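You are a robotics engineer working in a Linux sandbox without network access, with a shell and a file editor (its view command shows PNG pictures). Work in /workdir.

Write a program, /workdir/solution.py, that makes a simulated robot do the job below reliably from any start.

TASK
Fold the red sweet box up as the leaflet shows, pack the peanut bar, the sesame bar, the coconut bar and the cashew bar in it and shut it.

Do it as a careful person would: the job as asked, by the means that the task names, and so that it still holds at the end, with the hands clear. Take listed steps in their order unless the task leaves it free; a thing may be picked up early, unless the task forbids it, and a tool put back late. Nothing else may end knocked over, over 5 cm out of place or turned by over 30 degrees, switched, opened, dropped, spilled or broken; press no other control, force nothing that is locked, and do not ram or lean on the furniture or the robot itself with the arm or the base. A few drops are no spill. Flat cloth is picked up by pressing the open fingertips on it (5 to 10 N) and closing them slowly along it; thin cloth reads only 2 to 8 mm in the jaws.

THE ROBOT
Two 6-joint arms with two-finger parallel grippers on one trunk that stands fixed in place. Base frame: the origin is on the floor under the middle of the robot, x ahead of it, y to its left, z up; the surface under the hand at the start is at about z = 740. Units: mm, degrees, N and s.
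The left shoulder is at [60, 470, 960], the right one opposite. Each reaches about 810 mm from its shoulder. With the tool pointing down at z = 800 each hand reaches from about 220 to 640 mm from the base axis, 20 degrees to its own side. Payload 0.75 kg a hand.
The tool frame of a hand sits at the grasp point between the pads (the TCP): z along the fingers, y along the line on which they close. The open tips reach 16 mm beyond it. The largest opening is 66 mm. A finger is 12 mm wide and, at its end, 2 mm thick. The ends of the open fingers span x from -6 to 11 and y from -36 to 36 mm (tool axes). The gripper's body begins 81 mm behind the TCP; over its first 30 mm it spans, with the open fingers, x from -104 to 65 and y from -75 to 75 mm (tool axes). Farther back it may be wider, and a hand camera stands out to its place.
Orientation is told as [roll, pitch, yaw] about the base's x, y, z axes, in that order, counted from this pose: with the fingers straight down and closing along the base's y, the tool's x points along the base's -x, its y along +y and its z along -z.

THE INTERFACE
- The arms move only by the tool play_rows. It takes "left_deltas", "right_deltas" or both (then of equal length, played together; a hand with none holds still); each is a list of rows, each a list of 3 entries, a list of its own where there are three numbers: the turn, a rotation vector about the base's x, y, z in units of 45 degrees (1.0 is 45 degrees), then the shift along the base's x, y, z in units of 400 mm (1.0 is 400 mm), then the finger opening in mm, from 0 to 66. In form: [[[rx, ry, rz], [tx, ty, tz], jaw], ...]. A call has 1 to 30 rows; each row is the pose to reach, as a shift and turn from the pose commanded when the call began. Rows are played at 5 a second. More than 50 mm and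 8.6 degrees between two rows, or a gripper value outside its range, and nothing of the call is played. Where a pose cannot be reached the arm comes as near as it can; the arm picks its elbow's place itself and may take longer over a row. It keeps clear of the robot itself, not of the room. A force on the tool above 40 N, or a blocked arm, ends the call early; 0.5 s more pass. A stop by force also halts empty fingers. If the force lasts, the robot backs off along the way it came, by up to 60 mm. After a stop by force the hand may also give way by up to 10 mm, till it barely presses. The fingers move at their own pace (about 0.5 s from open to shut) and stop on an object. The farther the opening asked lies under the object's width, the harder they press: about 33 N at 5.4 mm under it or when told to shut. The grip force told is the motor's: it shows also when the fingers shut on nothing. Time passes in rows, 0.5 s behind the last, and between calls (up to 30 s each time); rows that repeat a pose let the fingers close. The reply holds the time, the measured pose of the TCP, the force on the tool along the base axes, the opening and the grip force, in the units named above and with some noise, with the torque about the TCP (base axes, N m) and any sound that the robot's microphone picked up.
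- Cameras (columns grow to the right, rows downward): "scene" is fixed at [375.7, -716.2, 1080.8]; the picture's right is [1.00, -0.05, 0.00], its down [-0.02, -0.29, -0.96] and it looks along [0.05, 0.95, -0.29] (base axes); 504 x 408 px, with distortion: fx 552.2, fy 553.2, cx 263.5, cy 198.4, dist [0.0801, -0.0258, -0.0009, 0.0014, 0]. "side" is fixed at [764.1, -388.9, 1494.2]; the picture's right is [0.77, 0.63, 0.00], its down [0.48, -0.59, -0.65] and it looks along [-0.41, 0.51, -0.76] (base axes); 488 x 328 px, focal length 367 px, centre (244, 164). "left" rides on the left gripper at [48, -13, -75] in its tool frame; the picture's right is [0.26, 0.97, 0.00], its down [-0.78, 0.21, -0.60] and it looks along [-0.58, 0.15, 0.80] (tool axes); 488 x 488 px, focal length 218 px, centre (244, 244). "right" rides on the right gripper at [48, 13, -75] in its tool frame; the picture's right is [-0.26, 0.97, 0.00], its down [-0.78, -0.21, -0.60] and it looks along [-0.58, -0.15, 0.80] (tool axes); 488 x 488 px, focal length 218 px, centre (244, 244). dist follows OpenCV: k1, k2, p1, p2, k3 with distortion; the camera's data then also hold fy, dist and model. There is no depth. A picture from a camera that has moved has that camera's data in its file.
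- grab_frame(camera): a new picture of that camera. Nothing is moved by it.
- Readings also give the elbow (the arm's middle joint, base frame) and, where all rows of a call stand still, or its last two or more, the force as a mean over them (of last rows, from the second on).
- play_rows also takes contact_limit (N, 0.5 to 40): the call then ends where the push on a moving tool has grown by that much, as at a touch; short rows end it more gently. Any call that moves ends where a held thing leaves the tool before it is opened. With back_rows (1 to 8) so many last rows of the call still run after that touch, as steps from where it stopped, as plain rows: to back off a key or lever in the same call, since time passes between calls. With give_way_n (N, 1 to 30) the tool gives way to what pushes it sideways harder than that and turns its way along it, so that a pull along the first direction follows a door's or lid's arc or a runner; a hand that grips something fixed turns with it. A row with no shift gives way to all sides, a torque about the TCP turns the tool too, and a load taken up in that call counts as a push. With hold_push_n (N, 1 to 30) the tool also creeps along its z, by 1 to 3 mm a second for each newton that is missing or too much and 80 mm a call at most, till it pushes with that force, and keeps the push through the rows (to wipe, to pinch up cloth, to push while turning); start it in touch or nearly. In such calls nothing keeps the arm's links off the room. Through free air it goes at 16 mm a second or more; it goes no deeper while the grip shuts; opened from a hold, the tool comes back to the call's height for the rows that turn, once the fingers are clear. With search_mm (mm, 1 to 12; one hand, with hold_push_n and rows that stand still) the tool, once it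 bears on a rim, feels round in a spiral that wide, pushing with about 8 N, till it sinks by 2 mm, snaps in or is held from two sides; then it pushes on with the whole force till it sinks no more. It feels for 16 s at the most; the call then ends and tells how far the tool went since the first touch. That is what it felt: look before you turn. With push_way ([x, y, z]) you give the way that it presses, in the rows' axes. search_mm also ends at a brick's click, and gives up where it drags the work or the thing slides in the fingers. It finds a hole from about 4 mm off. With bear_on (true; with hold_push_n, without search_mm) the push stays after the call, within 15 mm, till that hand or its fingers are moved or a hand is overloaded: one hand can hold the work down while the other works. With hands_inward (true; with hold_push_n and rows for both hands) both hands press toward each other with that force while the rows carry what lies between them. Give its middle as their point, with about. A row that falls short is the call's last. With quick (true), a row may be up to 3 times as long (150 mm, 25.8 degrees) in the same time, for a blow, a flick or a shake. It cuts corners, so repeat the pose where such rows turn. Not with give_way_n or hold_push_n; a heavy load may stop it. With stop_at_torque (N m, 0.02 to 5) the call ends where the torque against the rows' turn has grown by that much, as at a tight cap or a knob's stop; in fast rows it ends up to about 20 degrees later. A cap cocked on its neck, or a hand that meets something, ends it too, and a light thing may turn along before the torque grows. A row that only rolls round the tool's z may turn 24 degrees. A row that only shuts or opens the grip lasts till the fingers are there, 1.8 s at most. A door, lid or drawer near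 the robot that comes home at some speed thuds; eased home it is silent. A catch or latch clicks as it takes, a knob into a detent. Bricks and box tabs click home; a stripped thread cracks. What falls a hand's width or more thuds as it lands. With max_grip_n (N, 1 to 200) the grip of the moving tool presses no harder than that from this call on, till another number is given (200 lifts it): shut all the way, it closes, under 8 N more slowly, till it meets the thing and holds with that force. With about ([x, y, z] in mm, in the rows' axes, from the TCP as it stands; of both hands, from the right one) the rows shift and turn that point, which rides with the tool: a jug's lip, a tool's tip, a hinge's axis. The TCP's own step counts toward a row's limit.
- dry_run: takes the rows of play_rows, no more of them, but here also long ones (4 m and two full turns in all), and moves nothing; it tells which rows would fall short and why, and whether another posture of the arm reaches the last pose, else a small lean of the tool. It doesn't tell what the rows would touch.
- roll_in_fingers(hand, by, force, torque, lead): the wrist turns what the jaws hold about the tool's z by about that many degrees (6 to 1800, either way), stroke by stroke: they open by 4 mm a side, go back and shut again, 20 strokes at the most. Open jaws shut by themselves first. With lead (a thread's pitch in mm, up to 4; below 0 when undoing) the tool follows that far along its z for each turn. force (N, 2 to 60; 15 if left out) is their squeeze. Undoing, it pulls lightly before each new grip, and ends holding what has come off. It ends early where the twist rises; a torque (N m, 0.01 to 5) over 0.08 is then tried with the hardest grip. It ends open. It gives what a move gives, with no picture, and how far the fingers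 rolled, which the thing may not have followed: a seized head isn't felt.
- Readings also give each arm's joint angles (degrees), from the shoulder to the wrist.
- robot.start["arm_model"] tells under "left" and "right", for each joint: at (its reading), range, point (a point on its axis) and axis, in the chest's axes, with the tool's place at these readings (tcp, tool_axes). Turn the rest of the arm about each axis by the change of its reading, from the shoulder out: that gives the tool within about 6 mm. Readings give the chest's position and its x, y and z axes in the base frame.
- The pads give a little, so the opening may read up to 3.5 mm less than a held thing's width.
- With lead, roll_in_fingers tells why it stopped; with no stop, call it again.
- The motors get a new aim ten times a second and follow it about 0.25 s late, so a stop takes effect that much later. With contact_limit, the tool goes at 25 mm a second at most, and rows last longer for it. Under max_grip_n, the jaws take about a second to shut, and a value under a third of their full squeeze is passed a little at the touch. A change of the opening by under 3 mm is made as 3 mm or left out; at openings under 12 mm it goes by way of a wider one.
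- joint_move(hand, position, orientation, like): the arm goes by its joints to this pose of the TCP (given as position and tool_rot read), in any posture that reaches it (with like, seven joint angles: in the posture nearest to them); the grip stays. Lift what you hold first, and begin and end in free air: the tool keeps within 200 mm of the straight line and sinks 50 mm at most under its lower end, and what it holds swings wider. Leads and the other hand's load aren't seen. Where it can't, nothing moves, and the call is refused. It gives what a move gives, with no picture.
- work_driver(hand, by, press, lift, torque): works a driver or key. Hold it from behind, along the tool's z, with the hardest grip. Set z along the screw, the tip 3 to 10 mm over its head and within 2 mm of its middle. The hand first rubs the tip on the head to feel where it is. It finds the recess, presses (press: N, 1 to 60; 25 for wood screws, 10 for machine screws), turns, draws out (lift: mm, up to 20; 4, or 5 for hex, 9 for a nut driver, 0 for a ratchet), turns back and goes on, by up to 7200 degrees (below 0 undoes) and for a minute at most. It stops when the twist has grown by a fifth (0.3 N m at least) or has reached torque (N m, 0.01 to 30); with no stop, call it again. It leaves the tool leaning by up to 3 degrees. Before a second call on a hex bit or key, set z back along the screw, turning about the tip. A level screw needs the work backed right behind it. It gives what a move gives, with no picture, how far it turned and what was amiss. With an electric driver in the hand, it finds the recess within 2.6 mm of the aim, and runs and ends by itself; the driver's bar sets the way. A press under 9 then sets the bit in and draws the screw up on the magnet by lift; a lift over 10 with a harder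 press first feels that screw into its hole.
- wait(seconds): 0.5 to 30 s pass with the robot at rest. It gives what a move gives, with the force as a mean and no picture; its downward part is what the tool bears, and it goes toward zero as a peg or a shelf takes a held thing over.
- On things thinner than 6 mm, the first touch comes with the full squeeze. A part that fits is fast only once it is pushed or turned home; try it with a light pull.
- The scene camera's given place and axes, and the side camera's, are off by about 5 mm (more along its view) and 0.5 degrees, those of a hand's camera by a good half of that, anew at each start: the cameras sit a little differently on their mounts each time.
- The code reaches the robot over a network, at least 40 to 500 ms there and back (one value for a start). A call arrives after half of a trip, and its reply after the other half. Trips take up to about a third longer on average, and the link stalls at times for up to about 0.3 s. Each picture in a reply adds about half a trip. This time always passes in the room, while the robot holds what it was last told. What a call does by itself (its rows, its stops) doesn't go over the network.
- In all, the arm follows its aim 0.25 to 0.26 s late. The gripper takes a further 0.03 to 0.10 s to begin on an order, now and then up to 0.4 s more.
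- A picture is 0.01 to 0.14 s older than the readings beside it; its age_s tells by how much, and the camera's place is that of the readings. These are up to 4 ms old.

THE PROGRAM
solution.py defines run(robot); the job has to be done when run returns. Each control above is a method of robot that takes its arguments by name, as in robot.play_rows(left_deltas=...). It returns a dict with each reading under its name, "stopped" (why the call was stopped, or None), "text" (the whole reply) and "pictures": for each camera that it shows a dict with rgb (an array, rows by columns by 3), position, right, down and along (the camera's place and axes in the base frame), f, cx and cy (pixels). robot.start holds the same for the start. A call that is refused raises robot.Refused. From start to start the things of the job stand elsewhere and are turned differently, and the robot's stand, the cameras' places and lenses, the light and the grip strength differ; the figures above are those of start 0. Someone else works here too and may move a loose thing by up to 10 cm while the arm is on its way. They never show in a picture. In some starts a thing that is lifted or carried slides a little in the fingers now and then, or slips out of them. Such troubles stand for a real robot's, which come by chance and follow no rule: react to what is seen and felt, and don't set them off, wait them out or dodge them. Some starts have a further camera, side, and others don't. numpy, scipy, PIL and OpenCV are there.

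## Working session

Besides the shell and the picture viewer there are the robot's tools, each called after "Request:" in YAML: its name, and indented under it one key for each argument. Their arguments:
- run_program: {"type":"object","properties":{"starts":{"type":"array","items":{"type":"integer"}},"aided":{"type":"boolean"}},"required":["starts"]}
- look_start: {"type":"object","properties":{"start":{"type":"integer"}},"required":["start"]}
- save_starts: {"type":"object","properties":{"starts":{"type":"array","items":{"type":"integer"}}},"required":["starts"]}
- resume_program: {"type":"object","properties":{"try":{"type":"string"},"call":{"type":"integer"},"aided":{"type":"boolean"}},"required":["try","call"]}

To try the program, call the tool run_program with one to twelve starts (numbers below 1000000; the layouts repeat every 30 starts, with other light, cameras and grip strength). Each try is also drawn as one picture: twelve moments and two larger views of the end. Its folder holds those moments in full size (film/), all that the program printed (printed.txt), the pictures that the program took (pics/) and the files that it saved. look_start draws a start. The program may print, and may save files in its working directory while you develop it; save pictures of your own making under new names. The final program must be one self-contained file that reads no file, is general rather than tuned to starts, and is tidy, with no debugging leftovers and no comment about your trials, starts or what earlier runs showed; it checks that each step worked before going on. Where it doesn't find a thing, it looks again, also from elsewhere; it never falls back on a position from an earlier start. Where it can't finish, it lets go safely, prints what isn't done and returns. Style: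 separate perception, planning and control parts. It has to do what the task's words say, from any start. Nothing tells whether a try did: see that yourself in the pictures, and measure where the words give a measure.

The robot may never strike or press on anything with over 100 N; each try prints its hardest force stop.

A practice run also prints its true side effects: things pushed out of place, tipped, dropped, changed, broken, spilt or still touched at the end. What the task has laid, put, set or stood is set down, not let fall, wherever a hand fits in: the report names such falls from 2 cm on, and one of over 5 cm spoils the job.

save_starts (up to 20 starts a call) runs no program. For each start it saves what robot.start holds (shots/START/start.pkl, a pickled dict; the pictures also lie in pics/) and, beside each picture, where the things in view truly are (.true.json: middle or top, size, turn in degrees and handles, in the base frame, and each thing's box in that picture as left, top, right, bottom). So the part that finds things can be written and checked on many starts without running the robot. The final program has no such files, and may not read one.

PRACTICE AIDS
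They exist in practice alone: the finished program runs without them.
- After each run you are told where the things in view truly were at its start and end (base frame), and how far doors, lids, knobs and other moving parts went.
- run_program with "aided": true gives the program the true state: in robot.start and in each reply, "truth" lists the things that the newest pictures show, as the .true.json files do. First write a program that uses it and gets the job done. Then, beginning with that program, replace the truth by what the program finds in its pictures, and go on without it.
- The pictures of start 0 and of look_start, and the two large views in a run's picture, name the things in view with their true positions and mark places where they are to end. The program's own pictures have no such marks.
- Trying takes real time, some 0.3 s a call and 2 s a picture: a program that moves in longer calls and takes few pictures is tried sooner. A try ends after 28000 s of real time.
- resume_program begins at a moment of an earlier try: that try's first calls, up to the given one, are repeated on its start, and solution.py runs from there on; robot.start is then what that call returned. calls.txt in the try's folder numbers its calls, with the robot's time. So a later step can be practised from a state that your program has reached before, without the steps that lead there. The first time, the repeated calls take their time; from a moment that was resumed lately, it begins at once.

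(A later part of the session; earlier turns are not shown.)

```bash
cd /workdir; ls; wc -l src/* dev/*.py; cat build.sh; cat src/00_head.py src/10_models.py
```

```text
__pycache__
build.sh
dev
mont.py
pics
runs
shots
solution.py
src
start0
tmp
   72 src/00_head.py
  206 src/10_models.py
  278 src/20_perception.py
  189 src/30_control.py
   63 src/40_planning.py
   73 src/50_skills.py
   19 dev/an1.py
   23 dev/an10.py
   10 dev/an11.py
   10 dev/an12.py
   10 dev/an13.py
   29 dev/an2.py
   16 dev/an3.py
   34 dev/an4.py
   17 dev/an5.py
   15 dev/an6.py
   10 dev/an7.py
    8 dev/an8.py
   10 dev/an9.py
   64 dev/base.py
   90 dev/dbg.py
   11 dev/e1.py
   20 dev/e2.py
   21 dev/e3.py
   27 dev/fake.py
   23 dev/kin.py
  119 dev/model.py
   40 dev/ortho.py
   22 dev/plot.py
   40 dev/util.py
   22 dev/x1.py
    8 dev/x10.py
   17 dev/x11.py
   24 dev/x2.py
   23 dev/x3.py
   22 dev/x4.py
   28 dev/x5.py
   19 dev/x6.py
   13 dev/x7.py
   23 dev/x8.py
   25 dev/x9.py
 1793 total
#!/bin/bash
# build.sh experiment.py [checkpoint]
cd /workdir
{ cat src/[0-8]*.py dev/dbg.py; if [ -n "$2" ]; then python3 -c "import base64;print('import base64\nCK=base64.b64decode(%r)'%base64.b64encode(open('$2','rb').read()))"; else echo "CK=None"; fi; cat $1; cat <<'F'
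def run(robot):
    rig=restore(robot,CK) if CK else Rig(Spy(robot))
    try: experiment(rig)
    except Exception: log(traceback.format_exc())
F
} > solution.py; python3 -m py_compile solution.py
"""Fold the red sweet box as the leaflet shows, pack the four bars in it and shut it.

Parts: models (box, hand, arm), perception, control, planning, the job.
Units: mm, degrees, N.  Box axes: u towards the lid, v to the left, w up.
"""
import cv2
import numpy as np
from scipy.ndimage import map_coordinates
from scipy.spatial import cKDTree
from scipy.spatial.transform import Rotation

HANDS = ("left", "right")
SIGN = {"left": 1, "right": -1}
OTHER = {"left": "right", "right": "left"}
TABLE = 740.0
UP = np.array([0.0, 0.0, 1.0])
DOWNWARD = np.diag([-1.0, 1.0, -1.0])
DEG = np.pi / 180


class Trouble(Exception):
    """A step did not work and cannot be mended."""


def vec(*values):
    return np.array(values, float)


def unit(v):
    return np.asarray(v, float) / np.linalg.norm(v)


def turn(rotvec):
    """Rotation matrix of a rotation vector given in degrees."""
    return cv2.Rodrigues(np.asarray(rotvec, float) * DEG)[0]


def turn_of(R):
    """Rotation vector, in degrees, of a rotation matrix."""
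    return Rotation.from_matrix(R).as_rotvec(degrees=True)


def attitude(roll, pitch, yaw):
    return turn((0, 0, yaw)) @ turn((0, pitch, 0)) @ turn((roll, 0, 0)) @ DOWNWARD


def leaning(tilt, toward, yaw=0.0):
    """Axes of a hand that points down at this yaw and then leans its wrist towards a compass angle."""
    return turn(tilt * vec(-sind(toward), cosd(toward), 0)) @ attitude(0, 0, yaw)


def squared_up(M):
    u, _, v = np.linalg.svd(np.asarray(M, float))
    return u @ v


def skew(v):
    return np.array([[0, -v[2], v[1]], [v[2], 0, -v[0]], [-v[1], v[0], 0]])


def wrap(angle, period=360.0):
    return (angle + period / 2) % period - period / 2


def cosd(a):
    return np.cos(a * DEG)


def sind(a):
    return np.sin(a * DEG)


# ======================================================================== models

CARD = 3.0


def blank_panels():
    """name -> (parent, point on the crease, crease axis, outline), all as the blank lies flat."""
    def strip(u0, u1, v0, v1=None):
        return [(u0, -v0), (u1, -(v1 or v0)), (u1, v1 or v0), (u0, v0)]

    panels = {
        "base": (None, (0, 0), (1, 0), strip(-62.6, 62.6, 101.5)),
        "front": ("base", (-62.6, 0), (0, 1), strip(-103.7, -62.6, 101.5)),
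        "top": ("front", (-103.7, 0), (0, 1), strip(-110.4, -103.7, 98.8)),
        "inner": ("top", (-110.4, 0), (0, 1), strip(-148.5, -110.4, 96, 98.8)),
        "back": ("base", (62.6, 0), (0, -1), strip(62.6, 103.4, 101.5)),
        "lid": ("back", (103.4, 0), (0, -1), strip(103.4, 218.9, 97.1)),
        "flap": ("lid", (218.9, 0), (0, -1), strip(218.9, 251.2, 93, 81)),
    }
    for hand, s in SIGN.items():
        def mirrored(*points):
            return [(u, s * v) for u, v in points][::s]

        panels[hand + " side"] = ("base", (0, s * 101.5), (s, 0), mirrored(
            (-59.2, 101.5), (59.2, 101.5), (59.2, 142.7), (-59.2, 142.7)))
        panels[hand + " front ear"] = (hand + " side", (-59.2, 0), (0, 1), mirrored(
            (-112.4, 104), (-59.2, 104), (-59.2, 141.2), (-92, 141.2), (-112.4, 131)))
        panels[hand + " back ear"] = (hand + " side", (59.2, 0), (0, -1), mirrored(
            (59.2, 104), (107.6, 104), (107.6, 131), (88, 141.2), (59.2, 141.2)))
        panels[hand + " wing"] = ("lid", (0, s * 97.1), (s, 0), mirrored(
            (109.5, 97.1), (211, 97.1), (199, 130.2), (147, 130.2), (132, 123.5), (119, 112.5)))
    return panels


PANELS = blank_panels()
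INDEX = {name: i for i, name in enumerate(PANELS)}
OUTLINES = [np.array(panel[3], float) for panel in PANELS.values()]


def carried_by():
    """[i, j] tells whether folding crease j moves panel i."""
    table = np.zeros((len(PANELS), len(PANELS)), bool)
    for name, i in INDEX.items():
        while name != "base":
            table[i, INDEX[name]] = True
            name = PANELS[name][0]
    return table


def rim_samples(step=4.0):
    """Rows of (panel, u, v, du, dv) along all outlines."""
    rows = []
    for i, outline in enumerate(OUTLINES):
        for a, b in zip(outline, np.roll(outline, -1, 0)):
            n = max(1, int(np.linalg.norm(b - a) / step))
            rows += [(i, *(a + (b - a) * (k + 0.5) / n), *unit(b - a)) for k in range(n)]
    return np.array(rows)


def half_spaces(outline):
    edge = np.roll(outline, -1, 0) - outline
    sides = np.c_[edge[:, 1], -edge[:, 0], np.zeros(len(edge))] / np.linalg.norm(edge, axis=1)[:, None]
    return np.vstack([sides, UP, -UP]), np.r_[(sides[:, :2] * outline).sum(1), CARD, 0]


CARRIED_BY = carried_by()
RIM = rim_samples()
SOLIDS = [half_spaces(outline) for outline in OUTLINES]


class Box:
    """The box in one state: x, y, z, two tilts and yaw of its base, then the crease angles."""

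    def __init__(self, state):
        self.state = np.array(state, float)
        self.p = self.state[:3]
        self.yaw = self.state[5]
        self.R = turn((*self.state[3:5], 0)) @ turn((0, 0, self.yaw))
        axes, origins, pivots, hinges = [], [], [], []
        for i, (parent, crease, axis, _) in enumerate(PANELS.values()):
            R, t = (axes[INDEX[parent]], origins[INDEX[parent]]) if parent else (self.R, self.p)
            crease, axis = vec(*crease, CARD / 2), vec(*axis, 0)
            fold = turn(axis * (self.state[5 + i] if parent else 0))
            pivots.append(R @ crease + t)
            hinges.append(R @ axis)
            axes.append(R @ fold)
            origins.append(t + R @ (crease - fold @ crease))
        self.axes, self.origins = np.array(axes), np.array(origins)
        self.pivots, self.hinges = np.array(pivots), np.array(hinges)

    def __getitem__(self, name):
        return self.state[5 + INDEX[name]]

    def folded(self, angles):
        state = self.state.copy()
        for name, angle in angles.items():
            state[5 + INDEX[name]] = angle
        return Box(state)

    def at(self, u, v, w=0.0, panel="base"):
        """Where a point given on the flat blank is now; w is 0 on the outer face."""
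        return self.axes[INDEX[panel]] @ vec(u, v, w) + self.origins[INDEX[panel]]

    def local(self, points):
        return (points - self.p) @ self.R

    def distances(self, points):
        """For each panel, roughly how near the nearest of these points comes to it."""
        return vec(*[((points - t) @ R @ normals.T - offsets).max(1).min()
                     for R, t, (normals, offsets) in zip(self.axes, self.origins, SOLIDS)])

    def first_hit(self, eye, rays):
        """For rays eye + t * ray: the panel met first (or -1) and its t."""
        nearest, panel = np.full(len(rays), np.inf), np.full(len(rays), -1)
        for i, (normals, offsets) in enumerate(SOLIDS):
            slope = rays @ self.axes[i] @ normals.T
            slope[np.abs(slope) < 1e-9] = 1e-9
            t = (offsets - normals @ ((eye - self.origins[i]) @ self.axes[i])) / slope
            enter, leave = np.where(slope < 0, t, -np.inf).max(1), np.where(slope > 0, t, np.inf).min(1)
            hit = (enter < leave) & (enter > 0) & (enter < nearest)
            nearest[hit], panel[hit] = enter[hit], i
        return panel, nearest


TIP_X, TIP_Z = 2.8, 15.6
TIP = vec(TIP_X, 0, TIP_Z)


def shell(*sections, step=9.0):
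    """Points on a solid given by its cross-sections (z, x from, x to, y from, y to)."""
    def spaced(a, b, length):
        return np.linspace(a, b, 2 + int(length / step))

    points = []
    for a, b in zip(sections, sections[1:]):
        for z, x0, x1, y0, y1 in spaced(a, b, abs(b[0] - a[0])):
            points += [(x, y, z) for x in spaced(x0, x1, x1 - x0) for y in spaced(y0, y1, y1 - y0)
                       if x in (x0, x1) or y in (y0, y1) or z in (sections[0][0], sections[-1][0])]
    return np.array(points)


FINGER = shell((TIP_Z, -2.3, 7.9, 0, 2.4), (-25, -21, 19, 3.3, 19), (-48, -31, 28, 5, 25), (-81, -24, 20, 6, 27), step=5)
GRIPPER = np.vstack([shell((z0, *section), (z1, *section), step=12) for z0, z1, *section in (
    (-77, -105, -33, 22, -75, 75), (-72, -97, 22, 65, -28, 28), (-98, -140, -105, -38, -25, 25),
    (-105, -225, -40, 28, -36, 36))])
STAND_FRONT, STAND_TOP = 178.0, 833.0


def hand_points(jaw):
    """Points all over a hand with this opening, in its tool frame."""
    finger = FINGER + vec(0, jaw / 2, 0)
    return np.vstack([finger, finger * vec(1, -1, 1), GRIPPER])


def camera_mount(hand):
    """Nominal place and axes (right, down, along as columns) of a hand's camera in its tool frame."""
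    s = SIGN[hand]
    axes = [[s * 0.2555, 0.9668, 0], [-0.7755, s * 0.205, -0.597], [-0.5773, s * 0.1523, 0.8022]]
    return vec(48.2, -s * 13.1, -74.4), squared_up(np.transpose(axes))


class Chain:
    """Kinematics of one arm by its readings, from the robot's own description."""

    def __init__(self, model, chest, chest_axes):
        used = [0, 1, 3, 4, 5, 6]
        R = squared_up(np.transpose(chest_axes))
        self.at = np.array(model["at"])[used]
        self.limits = np.array(model["range"])[used].T
        self.points = np.array(model["point"])[used] @ R.T + chest
        self.axes = np.array([unit(R @ model["axis"][j]) for j in used])
        self.tcp = R @ model["tcp"] + chest
        self.tool = R @ squared_up(np.transpose(model["tool_axes"]))

    def frames(self, q):
        R, t, points, axes = np.eye(3), np.zeros(3), [], []
        for angle, point, axis in zip(q - self.at, self.points, self.axes):
            points.append(R @ point + t)
            axes.append(R @ axis)
            step = turn(axis * angle)
            t = t + R @ (point - step @ point)
            R = R @ step
        return R @ self.tcp + t, R @ self.tool, np.array(points), np.array(axes)

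    def pose(self, q):
        return self.frames(q)[:2]

    def jacobian(self, q, point=None):
        """mm and degrees of a point riding on the tool, for each degree of each joint."""
        p, _, points, axes = self.frames(q)
        return np.vstack([np.cross(axes, (p if point is None else point) - points).T * DEG, axes.T])

    def solve(self, p, R, q):
        """Joint angles near q for this pose, and by how much they miss it."""
        weight = vec(1, 1, 1, 3, 3, 3)
        for _ in range(40):
            p1, R1, points, axes = self.frames(q)
            miss = np.r_[p - p1, cv2.Rodrigues(R @ R1.T)[0].ravel() / DEG] * weight
            if np.abs(miss).max() < 0.02:
                break
            J = np.vstack([np.cross(axes, p1 - points).T * DEG, axes.T]) * weight[:, None]
            step = np.linalg.solve(J.T @ J + 0.003 * np.eye(6), J.T @ miss)
            q = np.clip(q + step * min(1, 18 / np.abs(step).max()), *self.limits)
        return q, np.linalg.norm(miss)
```

```bash
cd /workdir; cat src/20_perception.py
```

```text
# ==================================================================== perception

class View:
    """One picture with its camera.  eye and R are moved to their best estimates by World."""

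    def __init__(self, name, picture):
        self.name, self.rgb = name, picture["rgb"]
        self.eye = self.told_eye = np.array(picture["position"], float)
        self.R = self.told_R = squared_up(np.transpose([picture[k] for k in ("right", "down", "along")]))
        self.focal = vec(picture["f"], picture.get("fy") or picture["f"])
        self.centre = vec(picture["cx"], picture["cy"]) - 0.5
        self.dist = picture.get("dist")
        self.q = self.gap = None
        self.image = cv2.GaussianBlur(self.rgb.astype(np.float32), (0, 0), 0.7)
        r, g, b = cv2.split(self.image)
        self.size = vec(r.shape[1], r.shape[0])
        self.light = np.maximum(r, np.maximum(g, b))
        self.redness = r - np.maximum(g, b)
        self.red = ((self.redness > 0.22 * r + 4) & (g - b < 0.5 * self.redness)).astype(np.float32)
        self.dark = 0.27 * np.percentile(self.light, 85)

    def project(self, points):
        X = (points - self.eye) @ self.R
        depth = np.maximum(X[..., 2], 1e-3)
        x, y = X[..., 0] / depth, X[..., 1] / depth
        if self.dist is not None:
            k1, k2, p1, p2, k3 = self.dist
            r2 = np.minimum(x * x + y * y, 1)
            k = 1 + r2 * (k1 + r2 * (k2 + r2 * k3))
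            x, y = x * k + 2 * p1 * x * y + p2 * (r2 + 2 * x * x), y * k + p1 * (r2 + 2 * y * y) + 2 * p2 * x * y
        return np.stack([x, y], -1) * self.focal + self.centre

    def rays(self, pixels):
        x = (np.asarray(pixels, float) - self.centre) / self.focal
        if self.dist is not None and x.size:
            x = cv2.undistortPoints(x.reshape(-1, 1, 2), np.eye(3), vec(*self.dist)).reshape(x.shape)
        return np.concatenate([x, np.ones(x.shape[:-1] + (1,))], -1) @ self.R.T

    def shows(self, points, pixels, border=3):
        ahead = (points - self.eye) @ self.R[:, 2] > 25
        return ahead & (pixels > border).all(-1) & (pixels < self.size - 1 - border).all(-1)

    def slope(self, points, normals):
        """Pixels along each picture normal for a shift of each point by 1 mm along x, y, z."""
        X, n = (points - self.eye) @ self.R, normals * self.focal
        return np.c_[n / X[:, 2:], -(n * X[:, :2]).sum(1) / X[:, 2] ** 2] @ self.R.T


def sample(image, pixels):
    return map_coordinates(image, [pixels[..., 1], pixels[..., 0]], order=1, mode="nearest")


def across(view, points, tangents, inward):
    """Pixels of edge points, their picture normals pointing away from inward, and pixels per mm."""
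    pixels = view.project(points)
    along = view.project(points + tangents) - pixels
    scale = np.linalg.norm(along, axis=1) + 1e-9
    normals = np.c_[along[:, 1], -along[:, 0]] / scale[:, None]
    normals *= -np.sign(((view.project(inward) - pixels) * normals).sum(1))[:, None]
    return pixels, normals, scale


def steepest_fall(profiles, allowed, steps, least):
    """Where each profile (at half-pixel steps) falls most, and whether it falls enough."""
    fall, steps = profiles[:, 4:-8] - profiles[:, 8:-4], steps[6:-6]
    score = np.where(allowed, fall, 0) * (1 - 0.3 * (steps / steps[-1]) ** 2)
    rows, j = np.arange(len(score)), score.argmax(1)
    found = (score[rows, j] > least) & (j > 0) & (j < len(steps) - 1)
    j = np.clip(j, 1, len(steps) - 2)
    a, b, c = fall[rows, j - 1], fall[rows, j], fall[rows, j + 1]
    return steps[j] + 0.25 * np.clip((a - c) / np.minimum(a - 2 * b + c, -1e-6), -2, 2), found


def search_lines(pixels, normals, reach):
    steps = np.arange(-reach - 3, reach + 3.01, 0.5)
    return steps, pixels[:, None] + normals[:, None] * steps[None, :, None]


def box_edges(box, view, reach):
    """Match the outline of the box against the red in the picture.

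    Returns the panels, points, picture normals, matched pixels and weights of the matches.
    """
    panel = RIM[:, 0].astype(int)
    axes = box.axes[panel]
    outer = np.einsum("nij,nj->ni", axes[:, :, :2], RIM[:, 1:3]) + box.origins[panel]
    tangent, face = np.einsum("nij,nj->ni", axes[:, :, :2], RIM[:, 3:5]), axes[:, :, 2]
    outward = np.cross(tangent, face)
    inner_seen = (((view.eye - outer) * face).sum(1) > CARD / 2)[:, None]
    near, far = outer + face * CARD * inner_seen, outer + face * CARD * ~inner_seen
    rim_seen = ((view.eye - outer) * outward).sum(1) > 0
    rim_lit = (rim_seen & (outward[:, 2] > np.where(inner_seen, face, -face)[:, 2] - 0.3))[:, None]
    points = np.where(rim_lit, far, near)
    pixels, normals, scale = across(view, points, tangent, np.where(rim_lit, near, points - outward))
    dark_rim = np.where(rim_seen, np.abs(((view.project(far) - pixels) * normals).sum(1)), 0)[:, None]
    i = np.nonzero(view.shows(points, pixels) & (scale > 0.12))[0]
    sight = points[i] - view.eye
    i = i[box.first_hit(view.eye, sight)[1] > 1 - 1.5 / np.linalg.norm(sight, axis=1)]
    for beyond in (1.0, 3.0):
        i = i[box.first_hit(view.eye, view.rays(pixels[i] + normals[i] * (dark_rim[i] + beyond)))[0] < 0]
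    steps, lines = search_lines(pixels[i], normals[i], reach)
    red = sample(view.red, lines)
    behind = sample(view.light, lines[:, 12:] + (normals[i] * dark_rim[i])[:, None])
    allowed = (red[:, :-12] > 0.5) & (red[:, 12:] < 0.5) & (behind > view.dark)
    shift, found = steepest_fall(sample(view.redness, lines), allowed, steps, 6)
    i, shift = i[found], shift[found]
    return panel[i], points[i], normals[i], pixels[i] + normals[i] * shift[:, None], np.minimum(1, scale[i] * 4 / 3)


def finger_edges(view, p, R, reach):
    """Match the ends of the open fingers against the dark shapes in their own camera's picture."""
    s, points, tangents, inward = SIGN[view.name], [], [], []
    for side, near_x, far_x in ((-s, 13.7, -3.2), (s, 12.9, -5.9)):
        corners = [vec(x, side * view.gap / 2, z) for x, z in ((near_x, 0), (7.9, TIP_Z), (-2.3, TIP_Z), (far_x, 0))]
        for a, b in zip(corners, corners[1:]):
            for t in np.linspace(0.2, 0.8, 7):
                points.append(a + (b - a) * t)
                tangents.append(unit(b - a))
                inward.append(vec(TIP_X, a[1], 5))
    points = np.array(points) @ R.T + p
    pixels, normals, _ = across(view, points, np.array(tangents) @ R.T, np.array(inward) @ R.T + p)
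    steps, lines = search_lines(pixels, normals, reach)
    light = sample(view.light, lines)
    allowed = (light[:, :-12] < 1.3 * view.dark) & (light[:, 12:] > 1.7 * light[:, :-12])
    shift, found = steepest_fall(-light, allowed, steps, 12)
    return points[found], normals[found], (pixels + normals * shift[:, None])[found]


def find_blank(views):
    """x, y and yaw of the flat blank, by matching its shape to the red seen on the table."""
    cell = 5.0
    x, y = np.meshgrid(np.arange(-100, 900, cell), np.arange(-700, 700, cell))
    table = np.stack([x, y, np.full_like(x, TABLE + CARD)], -1)
    votes = np.zeros(x.shape, np.float32)
    for view in views:
        pixels = view.project(table)
        seen = view.shows(table, pixels) & (sample(view.light, pixels) > view.dark)
        votes += seen * (2 * sample(view.red, pixels) - 1) * (0.5 if view.name in HANDS else 1)
    half, best = 60, (-np.inf,)
    for yaw in range(-180, 180, 3):
        shape = np.zeros((2 * half + 1, 2 * half + 1), np.uint8)
        for outline in OUTLINES:
            corners = outline @ turn((0, 0, yaw))[:2, :2].T / cell + half
            cv2.fillConvexPoly(shape, np.int32(corners * 16), 1, shift=4)
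        pattern = 2.0 * shape - cv2.dilate(shape, np.ones((7, 7), np.uint8))
        pattern[cv2.erode(shape, np.ones((9, 9), np.uint8)) > 0] = 0.3
        score = cv2.filter2D(votes, -1, pattern.astype(np.float32), borderType=cv2.BORDER_CONSTANT)
        score += 0.5 * pattern[pattern < 0].sum() * len(views)
        k = np.unravel_index(score.argmax(), score.shape)
        best = max(best, (score[k], x[k], y[k], yaw))
    return best[1:]


class World:
    """One Gaussian estimate of the arms' reading errors, the cameras' mounts and the box."""

    ARM_SPREAD = [1.2, 0.8, 0.8, 2.8, 1.8, 3.0] + [2.5] * 3 + [0.3] * 3 + [3.0] * 3 + [0.3] * 3
    PART = {"left": slice(0, 18), "right": slice(18, 36), "scene": slice(36, 42), "side": slice(42, 48),
            "box": slice(48, 53 + len(PANELS))}

    def __init__(self, chains):
        self.chains = chains
        fixed = [6.0] * 3 + [0.5] * 3
        spread = self.ARM_SPREAD * 2 + fixed * 2 + [20, 20, 0.1, 0.05, 0.05, 5] + [0.3] * (len(PANELS) - 1)
        self.x = np.zeros(len(spread))
        self.x[self.PART["box"].start + 2] = TABLE
        self.cov = np.diag(np.square(spread))

    @property
    def box(self):
        return Box(self.x[self.PART["box"]])

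    def slot(self, name):
        pose = {"x": 0, "y": 1, "z": 2, "roll": 3, "pitch": 4, "yaw": 5}
        return self.PART["box"].start + (pose[name] if name in pose else 5 + INDEX[name])

    def expect(self, name, value, spread):
        """Forget what was known of one number of the box and take this guess for it."""
        i = self.slot(name)
        self.cov[i, :] = self.cov[:, i] = 0
        self.cov[i, i] = spread ** 2
        if value is not None:
            self.x[i] = value

    def spread(self, name):
        return np.sqrt(self.cov[self.slot(name), self.slot(name)])

    def tool(self, hand, q):
        """True pose of the TCP at these joint readings."""
        x, shoulder = self.x[self.PART[hand]], self.chains[hand].points[1]
        p, R = self.chains[hand].pose(q + x[:6])
        stand = turn(x[9:12])
        return stand @ (p - shoulder) + shoulder + x[6:9], stand @ R

    def joints(self, hand, p, R, near):
        """Joint readings at which the TCP truly has this pose, and by how much they miss it."""
        x, shoulder = self.x[self.PART[hand]], self.chains[hand].points[1]
        stand = turn(x[9:12]).T
        q, miss = self.chains[hand].solve(stand @ (p - x[6:9] - shoulder) + shoulder, stand @ R, near + x[:6])
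        return q - x[:6], miss

    def place(self, view, jitter=np.zeros(6)):
        """Put the view's camera at its best estimate; returns how that depends on the unknowns."""
        part, D = self.PART[view.name], np.zeros((6, len(self.x)))
        x = self.x[part]
        if view.name in HANDS:
            p, R = self.tool(view.name, view.q)
            offset, axes = camera_mount(view.name)
            view.eye, view.R = p + R @ (offset + x[12:15]), R @ turn(x[15:18]) @ axes
            chain, zero = self.chains[view.name], np.zeros((3, 3))
            D[:, part] = np.hstack([chain.jacobian(view.q + x[:6], view.eye), np.block(
                [[np.eye(3), -skew(view.eye - chain.points[1]) * DEG, R, zero], [zero, np.eye(3), zero, R]])])
        else:
            view.eye, view.R = view.told_eye + x[:3], turn(x[3:]) @ view.told_R
            D[:, part] = np.eye(6)
        view.eye, view.R = view.eye + jitter[:3], turn(jitter[3:]) @ view.R
        return D

    def absorb(self, views, reaches=(8, 5, 3, 3), fingers=False, jitter=1.0):
        """Refine all unknowns by these views; returns the number of good edge matches."""
        n, prior = len(self.x), np.r_[self.x, np.zeros(6 * len(views))]
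        stiffness = np.diag(np.r_[np.zeros(n), np.tile(1 / np.square(jitter * vec(.4, .4, .4, .1, .1, .1)), len(views))])
        stiffness[:n, :n] = np.linalg.inv(self.cov)
        state = prior.copy()
        for reach in reaches:
            noise, matches = max(0.7, reach / 5), [None] * len(views)
            for _ in range(4):
                box, normal, pull, good = self.box, stiffness.copy(), stiffness @ (prior - state), 0
                for k, view in enumerate(views):
                    own = slice(n + 6 * k, n + 6 * k + 6)
                    D = self.place(view, state[own])
                    if matches[k] is None:
                        matches[k] = self._match(box, view, reach, fingers)
                    J, miss, weight = self._linearise(box, view, D, *matches[k], len(state), own)
                    weight = weight / (1 + (miss / noise) ** 2) / (3 * noise ** 2)
                    normal += J.T @ (J * weight[:, None])
                    pull += J.T @ (weight * miss)
                    good += int((np.abs(miss) < 1).sum())
                state += np.linalg.solve(normal, pull)
                self.x = state[:n].copy()
        self.cov = np.linalg.inv(normal)[:n, :n]
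        return good

    def _match(self, box, view, reach, fingers):
        panel, points, normals, pixels, weight = box_edges(box, view, reach)
        flat = np.einsum("ni,nij->nj", points - box.origins[panel], box.axes[panel])
        own = None
        if fingers and view.name in HANDS and view.gap > 60:
            p, R = self._tool_of(view)
            tips, tip_normals, tip_pixels = finger_edges(view, p, R, reach)
            own = (tips - p) @ R, tip_normals, tip_pixels
        return (panel, flat, normals, pixels, weight), own

    def _tool_of(self, view):
        x, (offset, axes) = self.x[self.PART[view.name]], camera_mount(view.name)
        R = view.R @ (turn(x[15:18]) @ axes).T
        return view.eye - R @ (offset + x[12:15]), R

    def _linearise(self, box, view, D, edges, tips, size, own):
        panel, flat, normals, pixels, weight = edges
        points = np.einsum("nij,nj->ni", box.axes[panel], flat) + box.origins[panel]
        G, J, first = view.slope(points, normals), np.zeros((len(panel), size)), self.PART["box"].start
        J[:, own] = -np.c_[G, np.cross(points - view.eye, G) * DEG]
        J[:, :len(self.x)] = J[:, own] @ D
        J[:, first:first + 6] = np.c_[G, np.cross(points - box.p, G) * DEG]
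        swing = (np.cross(box.hinges, points[:, None] - box.pivots) * G[:, None]).sum(2) * DEG
        J[:, first + 6:len(self.x)] = (swing * CARRIED_BY[panel])[:, 1:]
        miss = ((pixels - view.project(points)) * normals).sum(1)
        if tips is not None:
            p, R = self._tool_of(view)
            points, mount = tips[0] @ R.T + p, self.PART[view.name].start + 12
            G, K = view.slope(points, tips[1]), np.zeros((len(points), size))
            K[:, mount:mount + 6] = -np.c_[G @ R, np.cross(points - view.eye, G) @ R * DEG]
            J, weight = np.vstack([J, K]), np.r_[weight, np.ones(len(K))]
            miss = np.r_[miss, ((tips[2] - view.project(points)) * tips[1]).sum(1)]
        return J, miss, weight
```

```bash
cd /workdir; cat src/30_control.py src/40_planning.py src/50_skills.py
```

```text
# ======================================================================= control

class Pose:
    """A true pose of a hand: where its point (tool frame) is, its axes, its opening and its push."""

    def __init__(self, at, R, jaw=0.0, point=TIP, push=(0, 0, 0)):
        self.at, self.R, self.jaw, self.point, self.push = vec(*at), R, float(jaw), point, vec(*push)

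    @property
    def tcp(self):
        return self.at - self.R @ self.point

    def but(self, **changes):
        return Pose(**{**vars(self), **changes})

    def shifted(self, shift):
        return self.but(at=self.at + shift)

    def backed(self, distance):
        return self.but(at=self.at - distance * self.R[:, 2], push=(0, 0, 0))

    def outline(self):
        return hand_points(self.jaw) @ self.R.T + self.tcp

    def toward(self, other, share):
        start = self.tcp + self.R @ other.point
        return Pose(start + (other.at - start) * share, turn(turn_of(other.R @ self.R.T) * share) @ self.R,
                    self.jaw + (other.jaw - self.jaw) * share, other.point,
                    self.push + (other.push - self.push) * share)


class Arm:
    """What is known of one arm: its readings, its command, and how the joints trail that command."""

    FRICTION = vec(0.17, 0.73, 0.42, 0.22, 0.27, 0.2)
    STIFFNESS = vec(70, 240, 250, 85, 250, 20) * 1000 * DEG ** 2

    def __init__(self, hand, chain, reply):
        self.hand, self.chain = hand, chain
        self.read(reply)
        self.jaw = min(66.0, self.gap)
        self.trail = np.c_[np.zeros(6), self.FRICTION]
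        self.trail_cov = np.tile(np.diag([0.3, 0.05]) ** 2, (6, 1, 1))
        self.trail[:, 0] = self.sag()
        self.lean = np.zeros(6)
        self.resync()

    def read(self, reply):
        hand = self.hand
        if hand + "_position" in reply:
            rough = np.array(reply[hand + "_joint angles"])[[0, 1, 3, 4, 5, 6]]
            pose = vec(*reply[hand + "_position"]), attitude(*reply[hand + "_tool_rot"])
            self.q = self.chain.solve(*pose, rough)[0]
            self.gap, self.grip = reply[hand + "_finger_gap"], reply[hand + "_gripper_force"]
            self.force = vec(*reply[hand + "_force"])

    def sag(self):
        p, R = self.chain.pose(self.q)
        return self.chain.solve(p + 6 * UP, R, self.q)[0] - self.q

    def resync(self):
        """The command is unknown after a call that ended early: start anew from the readings."""
        self.command = self.chain.pose(self.q + self.trail[:, 0])
        self.trail_cov[:, 0, 0] += 0.5 ** 2
        self.goal = None

    def learn(self, wanted, travelled):
        """Correct each joint's sag and friction by how far it ended from the wanted angle."""
        for j in range(6):
            self.trail_cov[j, 0, 0] += 0.03 ** 2 + (0.002 * min(travelled, 150)) ** 2
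            h = vec(1, self.lean[j])
            gain = self.trail_cov[j] @ h / (h @ self.trail_cov[j] @ h + 0.07 ** 2)
            self.trail[j] += gain * (wanted[j] - self.q[j])
            self.trail_cov[j] -= np.outer(gain, h @ self.trail_cov[j])
        self.trail[:, 1] = np.clip(self.trail[:, 1], 0.5 * self.FRICTION, 1.5 * self.FRICTION)


class Rig:
    """Moves the hands through true poses and takes pictures."""

    def __init__(self, robot):
        start = robot.start
        self.robot, self.reply = robot, start
        chains = {h: Chain(start["arm_model"][h], start["chest position"], start["chest axes"]) for h in HANDS}
        self.world = World(chains)
        self.arms = {h: Arm(h, chains[h], start) for h in HANDS}
        self.cameras = list(start["pictures"])
        self.sounds = []

    def view(self, name, picture=None):
        view = View(name, picture or self.robot.grab_frame(camera=name)["pictures"][name])
        if name in HANDS:
            arm, (offset, axes) = self.arms[name], camera_mount(name)
            R = view.told_R @ axes.T
            view.q, view.gap = arm.chain.solve(view.told_eye - R @ offset, R, arm.q)[0], arm.gap
        self.world.place(view)
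        return view

    def pose(self, hand, point=TIP):
        """Where the hand truly is."""
        arm = self.arms[hand]
        p, R = self.world.tool(hand, arm.q)
        return Pose(p + R @ point, R, arm.jaw, point)

    def goal(self, hand):
        """Where the hand was last told to be."""
        return self.arms[hand].goal or self.pose(hand)

    def move(self, paths, step=30.0, swing=7.0, free=True, within=None, **options):
        """Take hands through their waypoints together.

        free: the hands end touching nothing; within: then mend the last pose till it is that near (mm).
        """
        paths = {h: [w] if isinstance(w, Pose) else list(w) for h, w in paths.items()}
        done = self._play(self._interpolate(paths, step, swing), free, options)
        for _ in range(3 if within and done else 0):
            off = {h: w[-1] for h, w in paths.items()
                   if np.linalg.norm(self.pose(h, w[-1].point).at - w[-1].at) > within}
            if not off:
                break
            for hand in off:
                self.arms[hand].goal = None
            self._play({h: [w] for h, w in off.items()}, True, options)
        return done

    def _interpolate(self, paths, step, swing):
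        now, rows = {h: self.goal(h) for h in paths}, {h: [] for h in paths}
        for k in range(max(map(len, paths.values()))):
            then = {h: w[min(k, len(w) - 1)] for h, w in paths.items()}
            n = max(max(np.linalg.norm(then[h].tcp - now[h].tcp) / step,
                        np.linalg.norm(turn_of(then[h].R @ now[h].R.T)) / swing,
                        np.linalg.norm(then[h].push - now[h].push) / 3) for h in paths)
            n = max(1, int(np.ceil(n - 0.05)))
            for h in paths:
                rows[h] += [now[h].toward(then[h], (i + 1) / n) for i in range(n)]
            now = then
        return rows

    def _commands(self, hand, poses, free):
        """Commanded poses that lead the joints by their friction; also the last wanted readings."""
        arm, commands = self.arms[hand], []
        q = arm.q if arm.goal is None else self.world.joints(hand, arm.goal.tcp, arm.goal.R, arm.q)[0]
        anchor = q.copy()
        for pose in poses:
            q, miss = self.world.joints(hand, pose.tcp, pose.R, q)
            if miss > 3:
                raise Trouble(f"the {hand} hand cannot reach {np.round(pose.at)}")
            moved = np.abs(q - anchor) > 0.04
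            arm.lean[moved], anchor[moved] = np.sign(q - anchor)[moved], q[moved]
            load = pose.push @ arm.chain.jacobian(q, pose.at)[:3] / arm.STIFFNESS
            commands.append((*arm.chain.pose(q + load + arm.trail[:, 0] + arm.trail[:, 1] * arm.lean), pose.jaw))
        if free:
            commands += [commands[-1]] * 2 + [(*arm.chain.pose(q + arm.trail[:, 0]), poses[-1].jaw)]
        return commands, q

    def _play(self, rows, free, options):
        commands, wanted, before = {}, {}, {h: self.pose(h).at for h in rows}
        for hand, poses in rows.items():
            if self.arms[hand].goal is None:
                self.arms[hand].lean[:] = 0
            commands[hand], wanted[hand] = self._commands(hand, poses, free)
        while any(commands.values()):
            deltas = {}
            for hand, chunk in commands.items():
                arm = self.arms[hand]
                p0, R0 = arm.command
                deltas[hand + "_deltas"] = [[(turn_of(R @ R0.T) / 45).tolist(), ((p - p0) / 400).tolist(), jaw]
                                            for p, R, jaw in chunk[:30]]
                *arm.command, arm.jaw = chunk[:30][-1]
                commands[hand] = chunk[30:]
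            if not self.call(self.robot.play_rows, **deltas, **options):
                for hand in rows:
                    self.arms[hand].resync()
                return False
        for hand, poses in rows.items():
            arm = self.arms[hand]
            arm.goal = poses[-1]
            if free:
                arm.learn(wanted[hand], np.linalg.norm(self.pose(hand).at - before[hand]))
        return True

    def call(self, control, **arguments):
        self.reply = control(**arguments)
        for arm in self.arms.values():
            arm.read(self.reply)
        self.sounds += [line for line in self.reply["text"].split("\n") if "sound" in line or "heard" in line]
        return not self.reply["stopped"] and "out of reach" not in self.reply["text"]


# ====================================================================== planning

def posture(world, hand, pose):
    """Joint readings for a pose with the wrist bent the usual way, or None if it is out of reach."""
    offset = pose.tcp - 200 * pose.R[:, 2] - world.chains[hand].points[1]
    waist = -SIGN[hand] * np.arctan2(offset[1], offset[0]) / DEG
    for forearm in (0, 70, -70):
        for roll in (0, 120, -120):
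            q, miss = world.joints(hand, pose.tcp, pose.R, vec(waist, 30, 85, forearm, 60, roll))
            if miss < 1 and q[4] > 5 and abs(q[3]) < 150:
                return q
    return None


def clearance(world, pose, others):
    """How near a hand in this pose comes to the table, the stand, the box and a cloud of other points."""
    points = pose.outline()
    stand = np.maximum(points[:, 0] - STAND_FRONT, points[:, 2] - STAND_TOP).min()
    return min(points[:, 2].min() - TABLE, stand, world.box.distances(points).min(),
               others.query(points, distance_upper_bound=60)[0].min() - 10)


def route(world, hand, start, end, others):
    """Waypoints that keep clear of everything: up as far as needed, across by the joints, and down."""
    others, best = cKDTree(others), (-np.inf, None)
    needed = min(14, clearance(world, start, others) - 2, clearance(world, end, others) - 2)
    for height, aside in ((0, 0), (70, 0), (110, 0), (110, 90), (160, 0), (160, 120), (230, 0), (230, 150)):
        stops = [p.shifted(max(0, TABLE + height - p.at[2]) * UP) for p in (start, end)]
        if aside:
            stops.insert(1, stops[0].toward(stops[1], 0.5).shifted(vec(0, SIGN[hand] * aside, 0)))
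        joints = [posture(world, hand, p) for p in stops]
        if any(q is None for q in joints):
            continue
        if aside:
            joints[1][5] = (joints[0][5] + joints[2][5]) / 2
        way = [stops[0]]
        for a, b in zip(joints, joints[1:]):
            for q in np.linspace(a, b, 2 + int(np.max(np.abs(b - a) * vec(2, 2, 2, 1, 1, 1)) / 13))[1:]:
                p, R = world.tool(hand, q)
                way.append(Pose(p + R @ end.point, R, end.jaw, end.point))
        checked = way + [start.toward(way[0], 0.5), end.toward(way[-1], 0.5)]
        room = min(clearance(world, p, others) for p in checked)
        if room >= needed:
            return way + [end]
        if room > best[0]:
            best = room, way + [end]
    if best[0] < 0:
        raise Trouble(f"the {hand} hand finds no free way to {np.round(end.at)}")
    return best[1]


def on_panel(box, panel, u, v, w, R, **details):
    """A pose that rides on a panel; its place and axes are given as the blank lies flat."""
    return Pose(box.at(u, v, w, panel), box.axes[INDEX[panel]] @ R, **details)


def pad(side, jaw):
    """The inner corner of the fingertip on this side (+1 or -1) of the tool's y."""
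    return vec(TIP_X, side * jaw / 2, TIP_Z)


def angles(start, end, step=8.0):
    return np.linspace(start, end, 2 + int(abs(end - start) / step))[1:]
# ======================================================================== skills

class Skills:
    """Single actions of the hands on the box."""

    def __init__(self, rig):
        self.rig, self.world = rig, rig.world

    @property
    def box(self):
        return self.world.box

    def go(self, hand, pose, back=30.0, within=1.0):
        """Through free air to a pose, the last stretch along the fingers."""
        rig = self.rig
        way = route(self.world, hand, rig.goal(hand), pose.backed(back), rig.goal(OTHER[hand]).outline())
        if not rig.move({hand: way + [pose.backed(min(back, 8)), pose]}, step=40, swing=8, within=within):
            raise Trouble(f"the {hand} hand was stopped on its way")

    def leave(self, hand, jaw=None, back=30.0):
        """Stop pushing, open if asked, and draw back along the fingers."""
        here = self.rig.goal(hand).but(push=(0, 0, 0))
        here = here.but(jaw=here.jaw if jaw is None else jaw)
        self.rig.move({hand: [here] * (1 if jaw is None else 3) + [here.backed(back)]}, step=15)

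    def press(self, hand, u, v, force=15.0, toward=None, tilt=38.0, yaw=0.0):
        """Hold the card down on the table with the shut fingertips."""
        toward = SIGN[hand] * 90 if toward is None else toward
        touch = on_panel(self.box, "base", u, v, CARD + 1, leaning(tilt, toward, yaw))
        self.go(hand, touch.shifted(6 * UP), within=2)
        self.rig.move({hand: [touch, touch.but(push=-force * UP)]}, step=4, free=False)

    def pinch(self, hand, grip, opening=26.0):
        self.go(hand, grip.but(jaw=opening), back=35)
        self.rig.move({hand: [grip] * 3}, free=False)

    def swing(self, hand, panel, place, to):
        """Pinch a panel at place(box), turn it about its crease and let it spring back."""
        box = self.box
        self.pinch(hand, place(box))
        self.rig.move({hand: [place(box.folded({panel: a})) for a in angles(box[panel], to)]}, step=8, free=False)
        self.note(panel)
        self.leave(hand, jaw=34)

    def note(self, tag):
        pass

    def raise_sides(self, to):
        """Squeeze the blank between its side edges and roll both sides up off the table."""
        def grips(reach, angle, tilt, force):
            box, poses = self.box, {}
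            for hand, s in SIGN.items():
                inward = vec(0, -s * cosd(angle), -sind(angle))
                lift = vec(0, -s * sind(angle), cosd(angle)) * min(4.5, angle / 4) * (force > 0)
                poses[hand] = Pose(box.at(0, s * 101.5, 0.8) - box.R @ inward * reach, box.R @ leaning(tilt, s * 90),
                                   66, pad(s, 66), box.R @ (inward * force + lift))
            return poses

        def through(*stages, **options):
            poses = [grips(*stage) for stage in stages]
            return self.rig.move({hand: [p[hand] for p in poses] for hand in HANDS}, **options)

        for hand, pose in grips(50, 0, 4, 0).items():
            self.go(hand, pose.shifted(8 * UP))
        self.look(HANDS)
        through((44, 0, 4, 0), step=3, within=0.6)
        self.note("near")
        through((41, 0, 2, 0), (41, 0, 0, 16), step=4, free=False)
        self.note("squeezed")
        for stage in ((41, 8, -4, 16), (41, 16, -8, 16), (41, 25, -6, 14), (41, 35, 0, 11), (41, 45, 5, 9), (41, to, 10, 8)):
            through(stage, step=3, free=False)
            self.note(stage)
        through((41, to, 10, 0), (60, to - 10, 10, 0), step=8)
```

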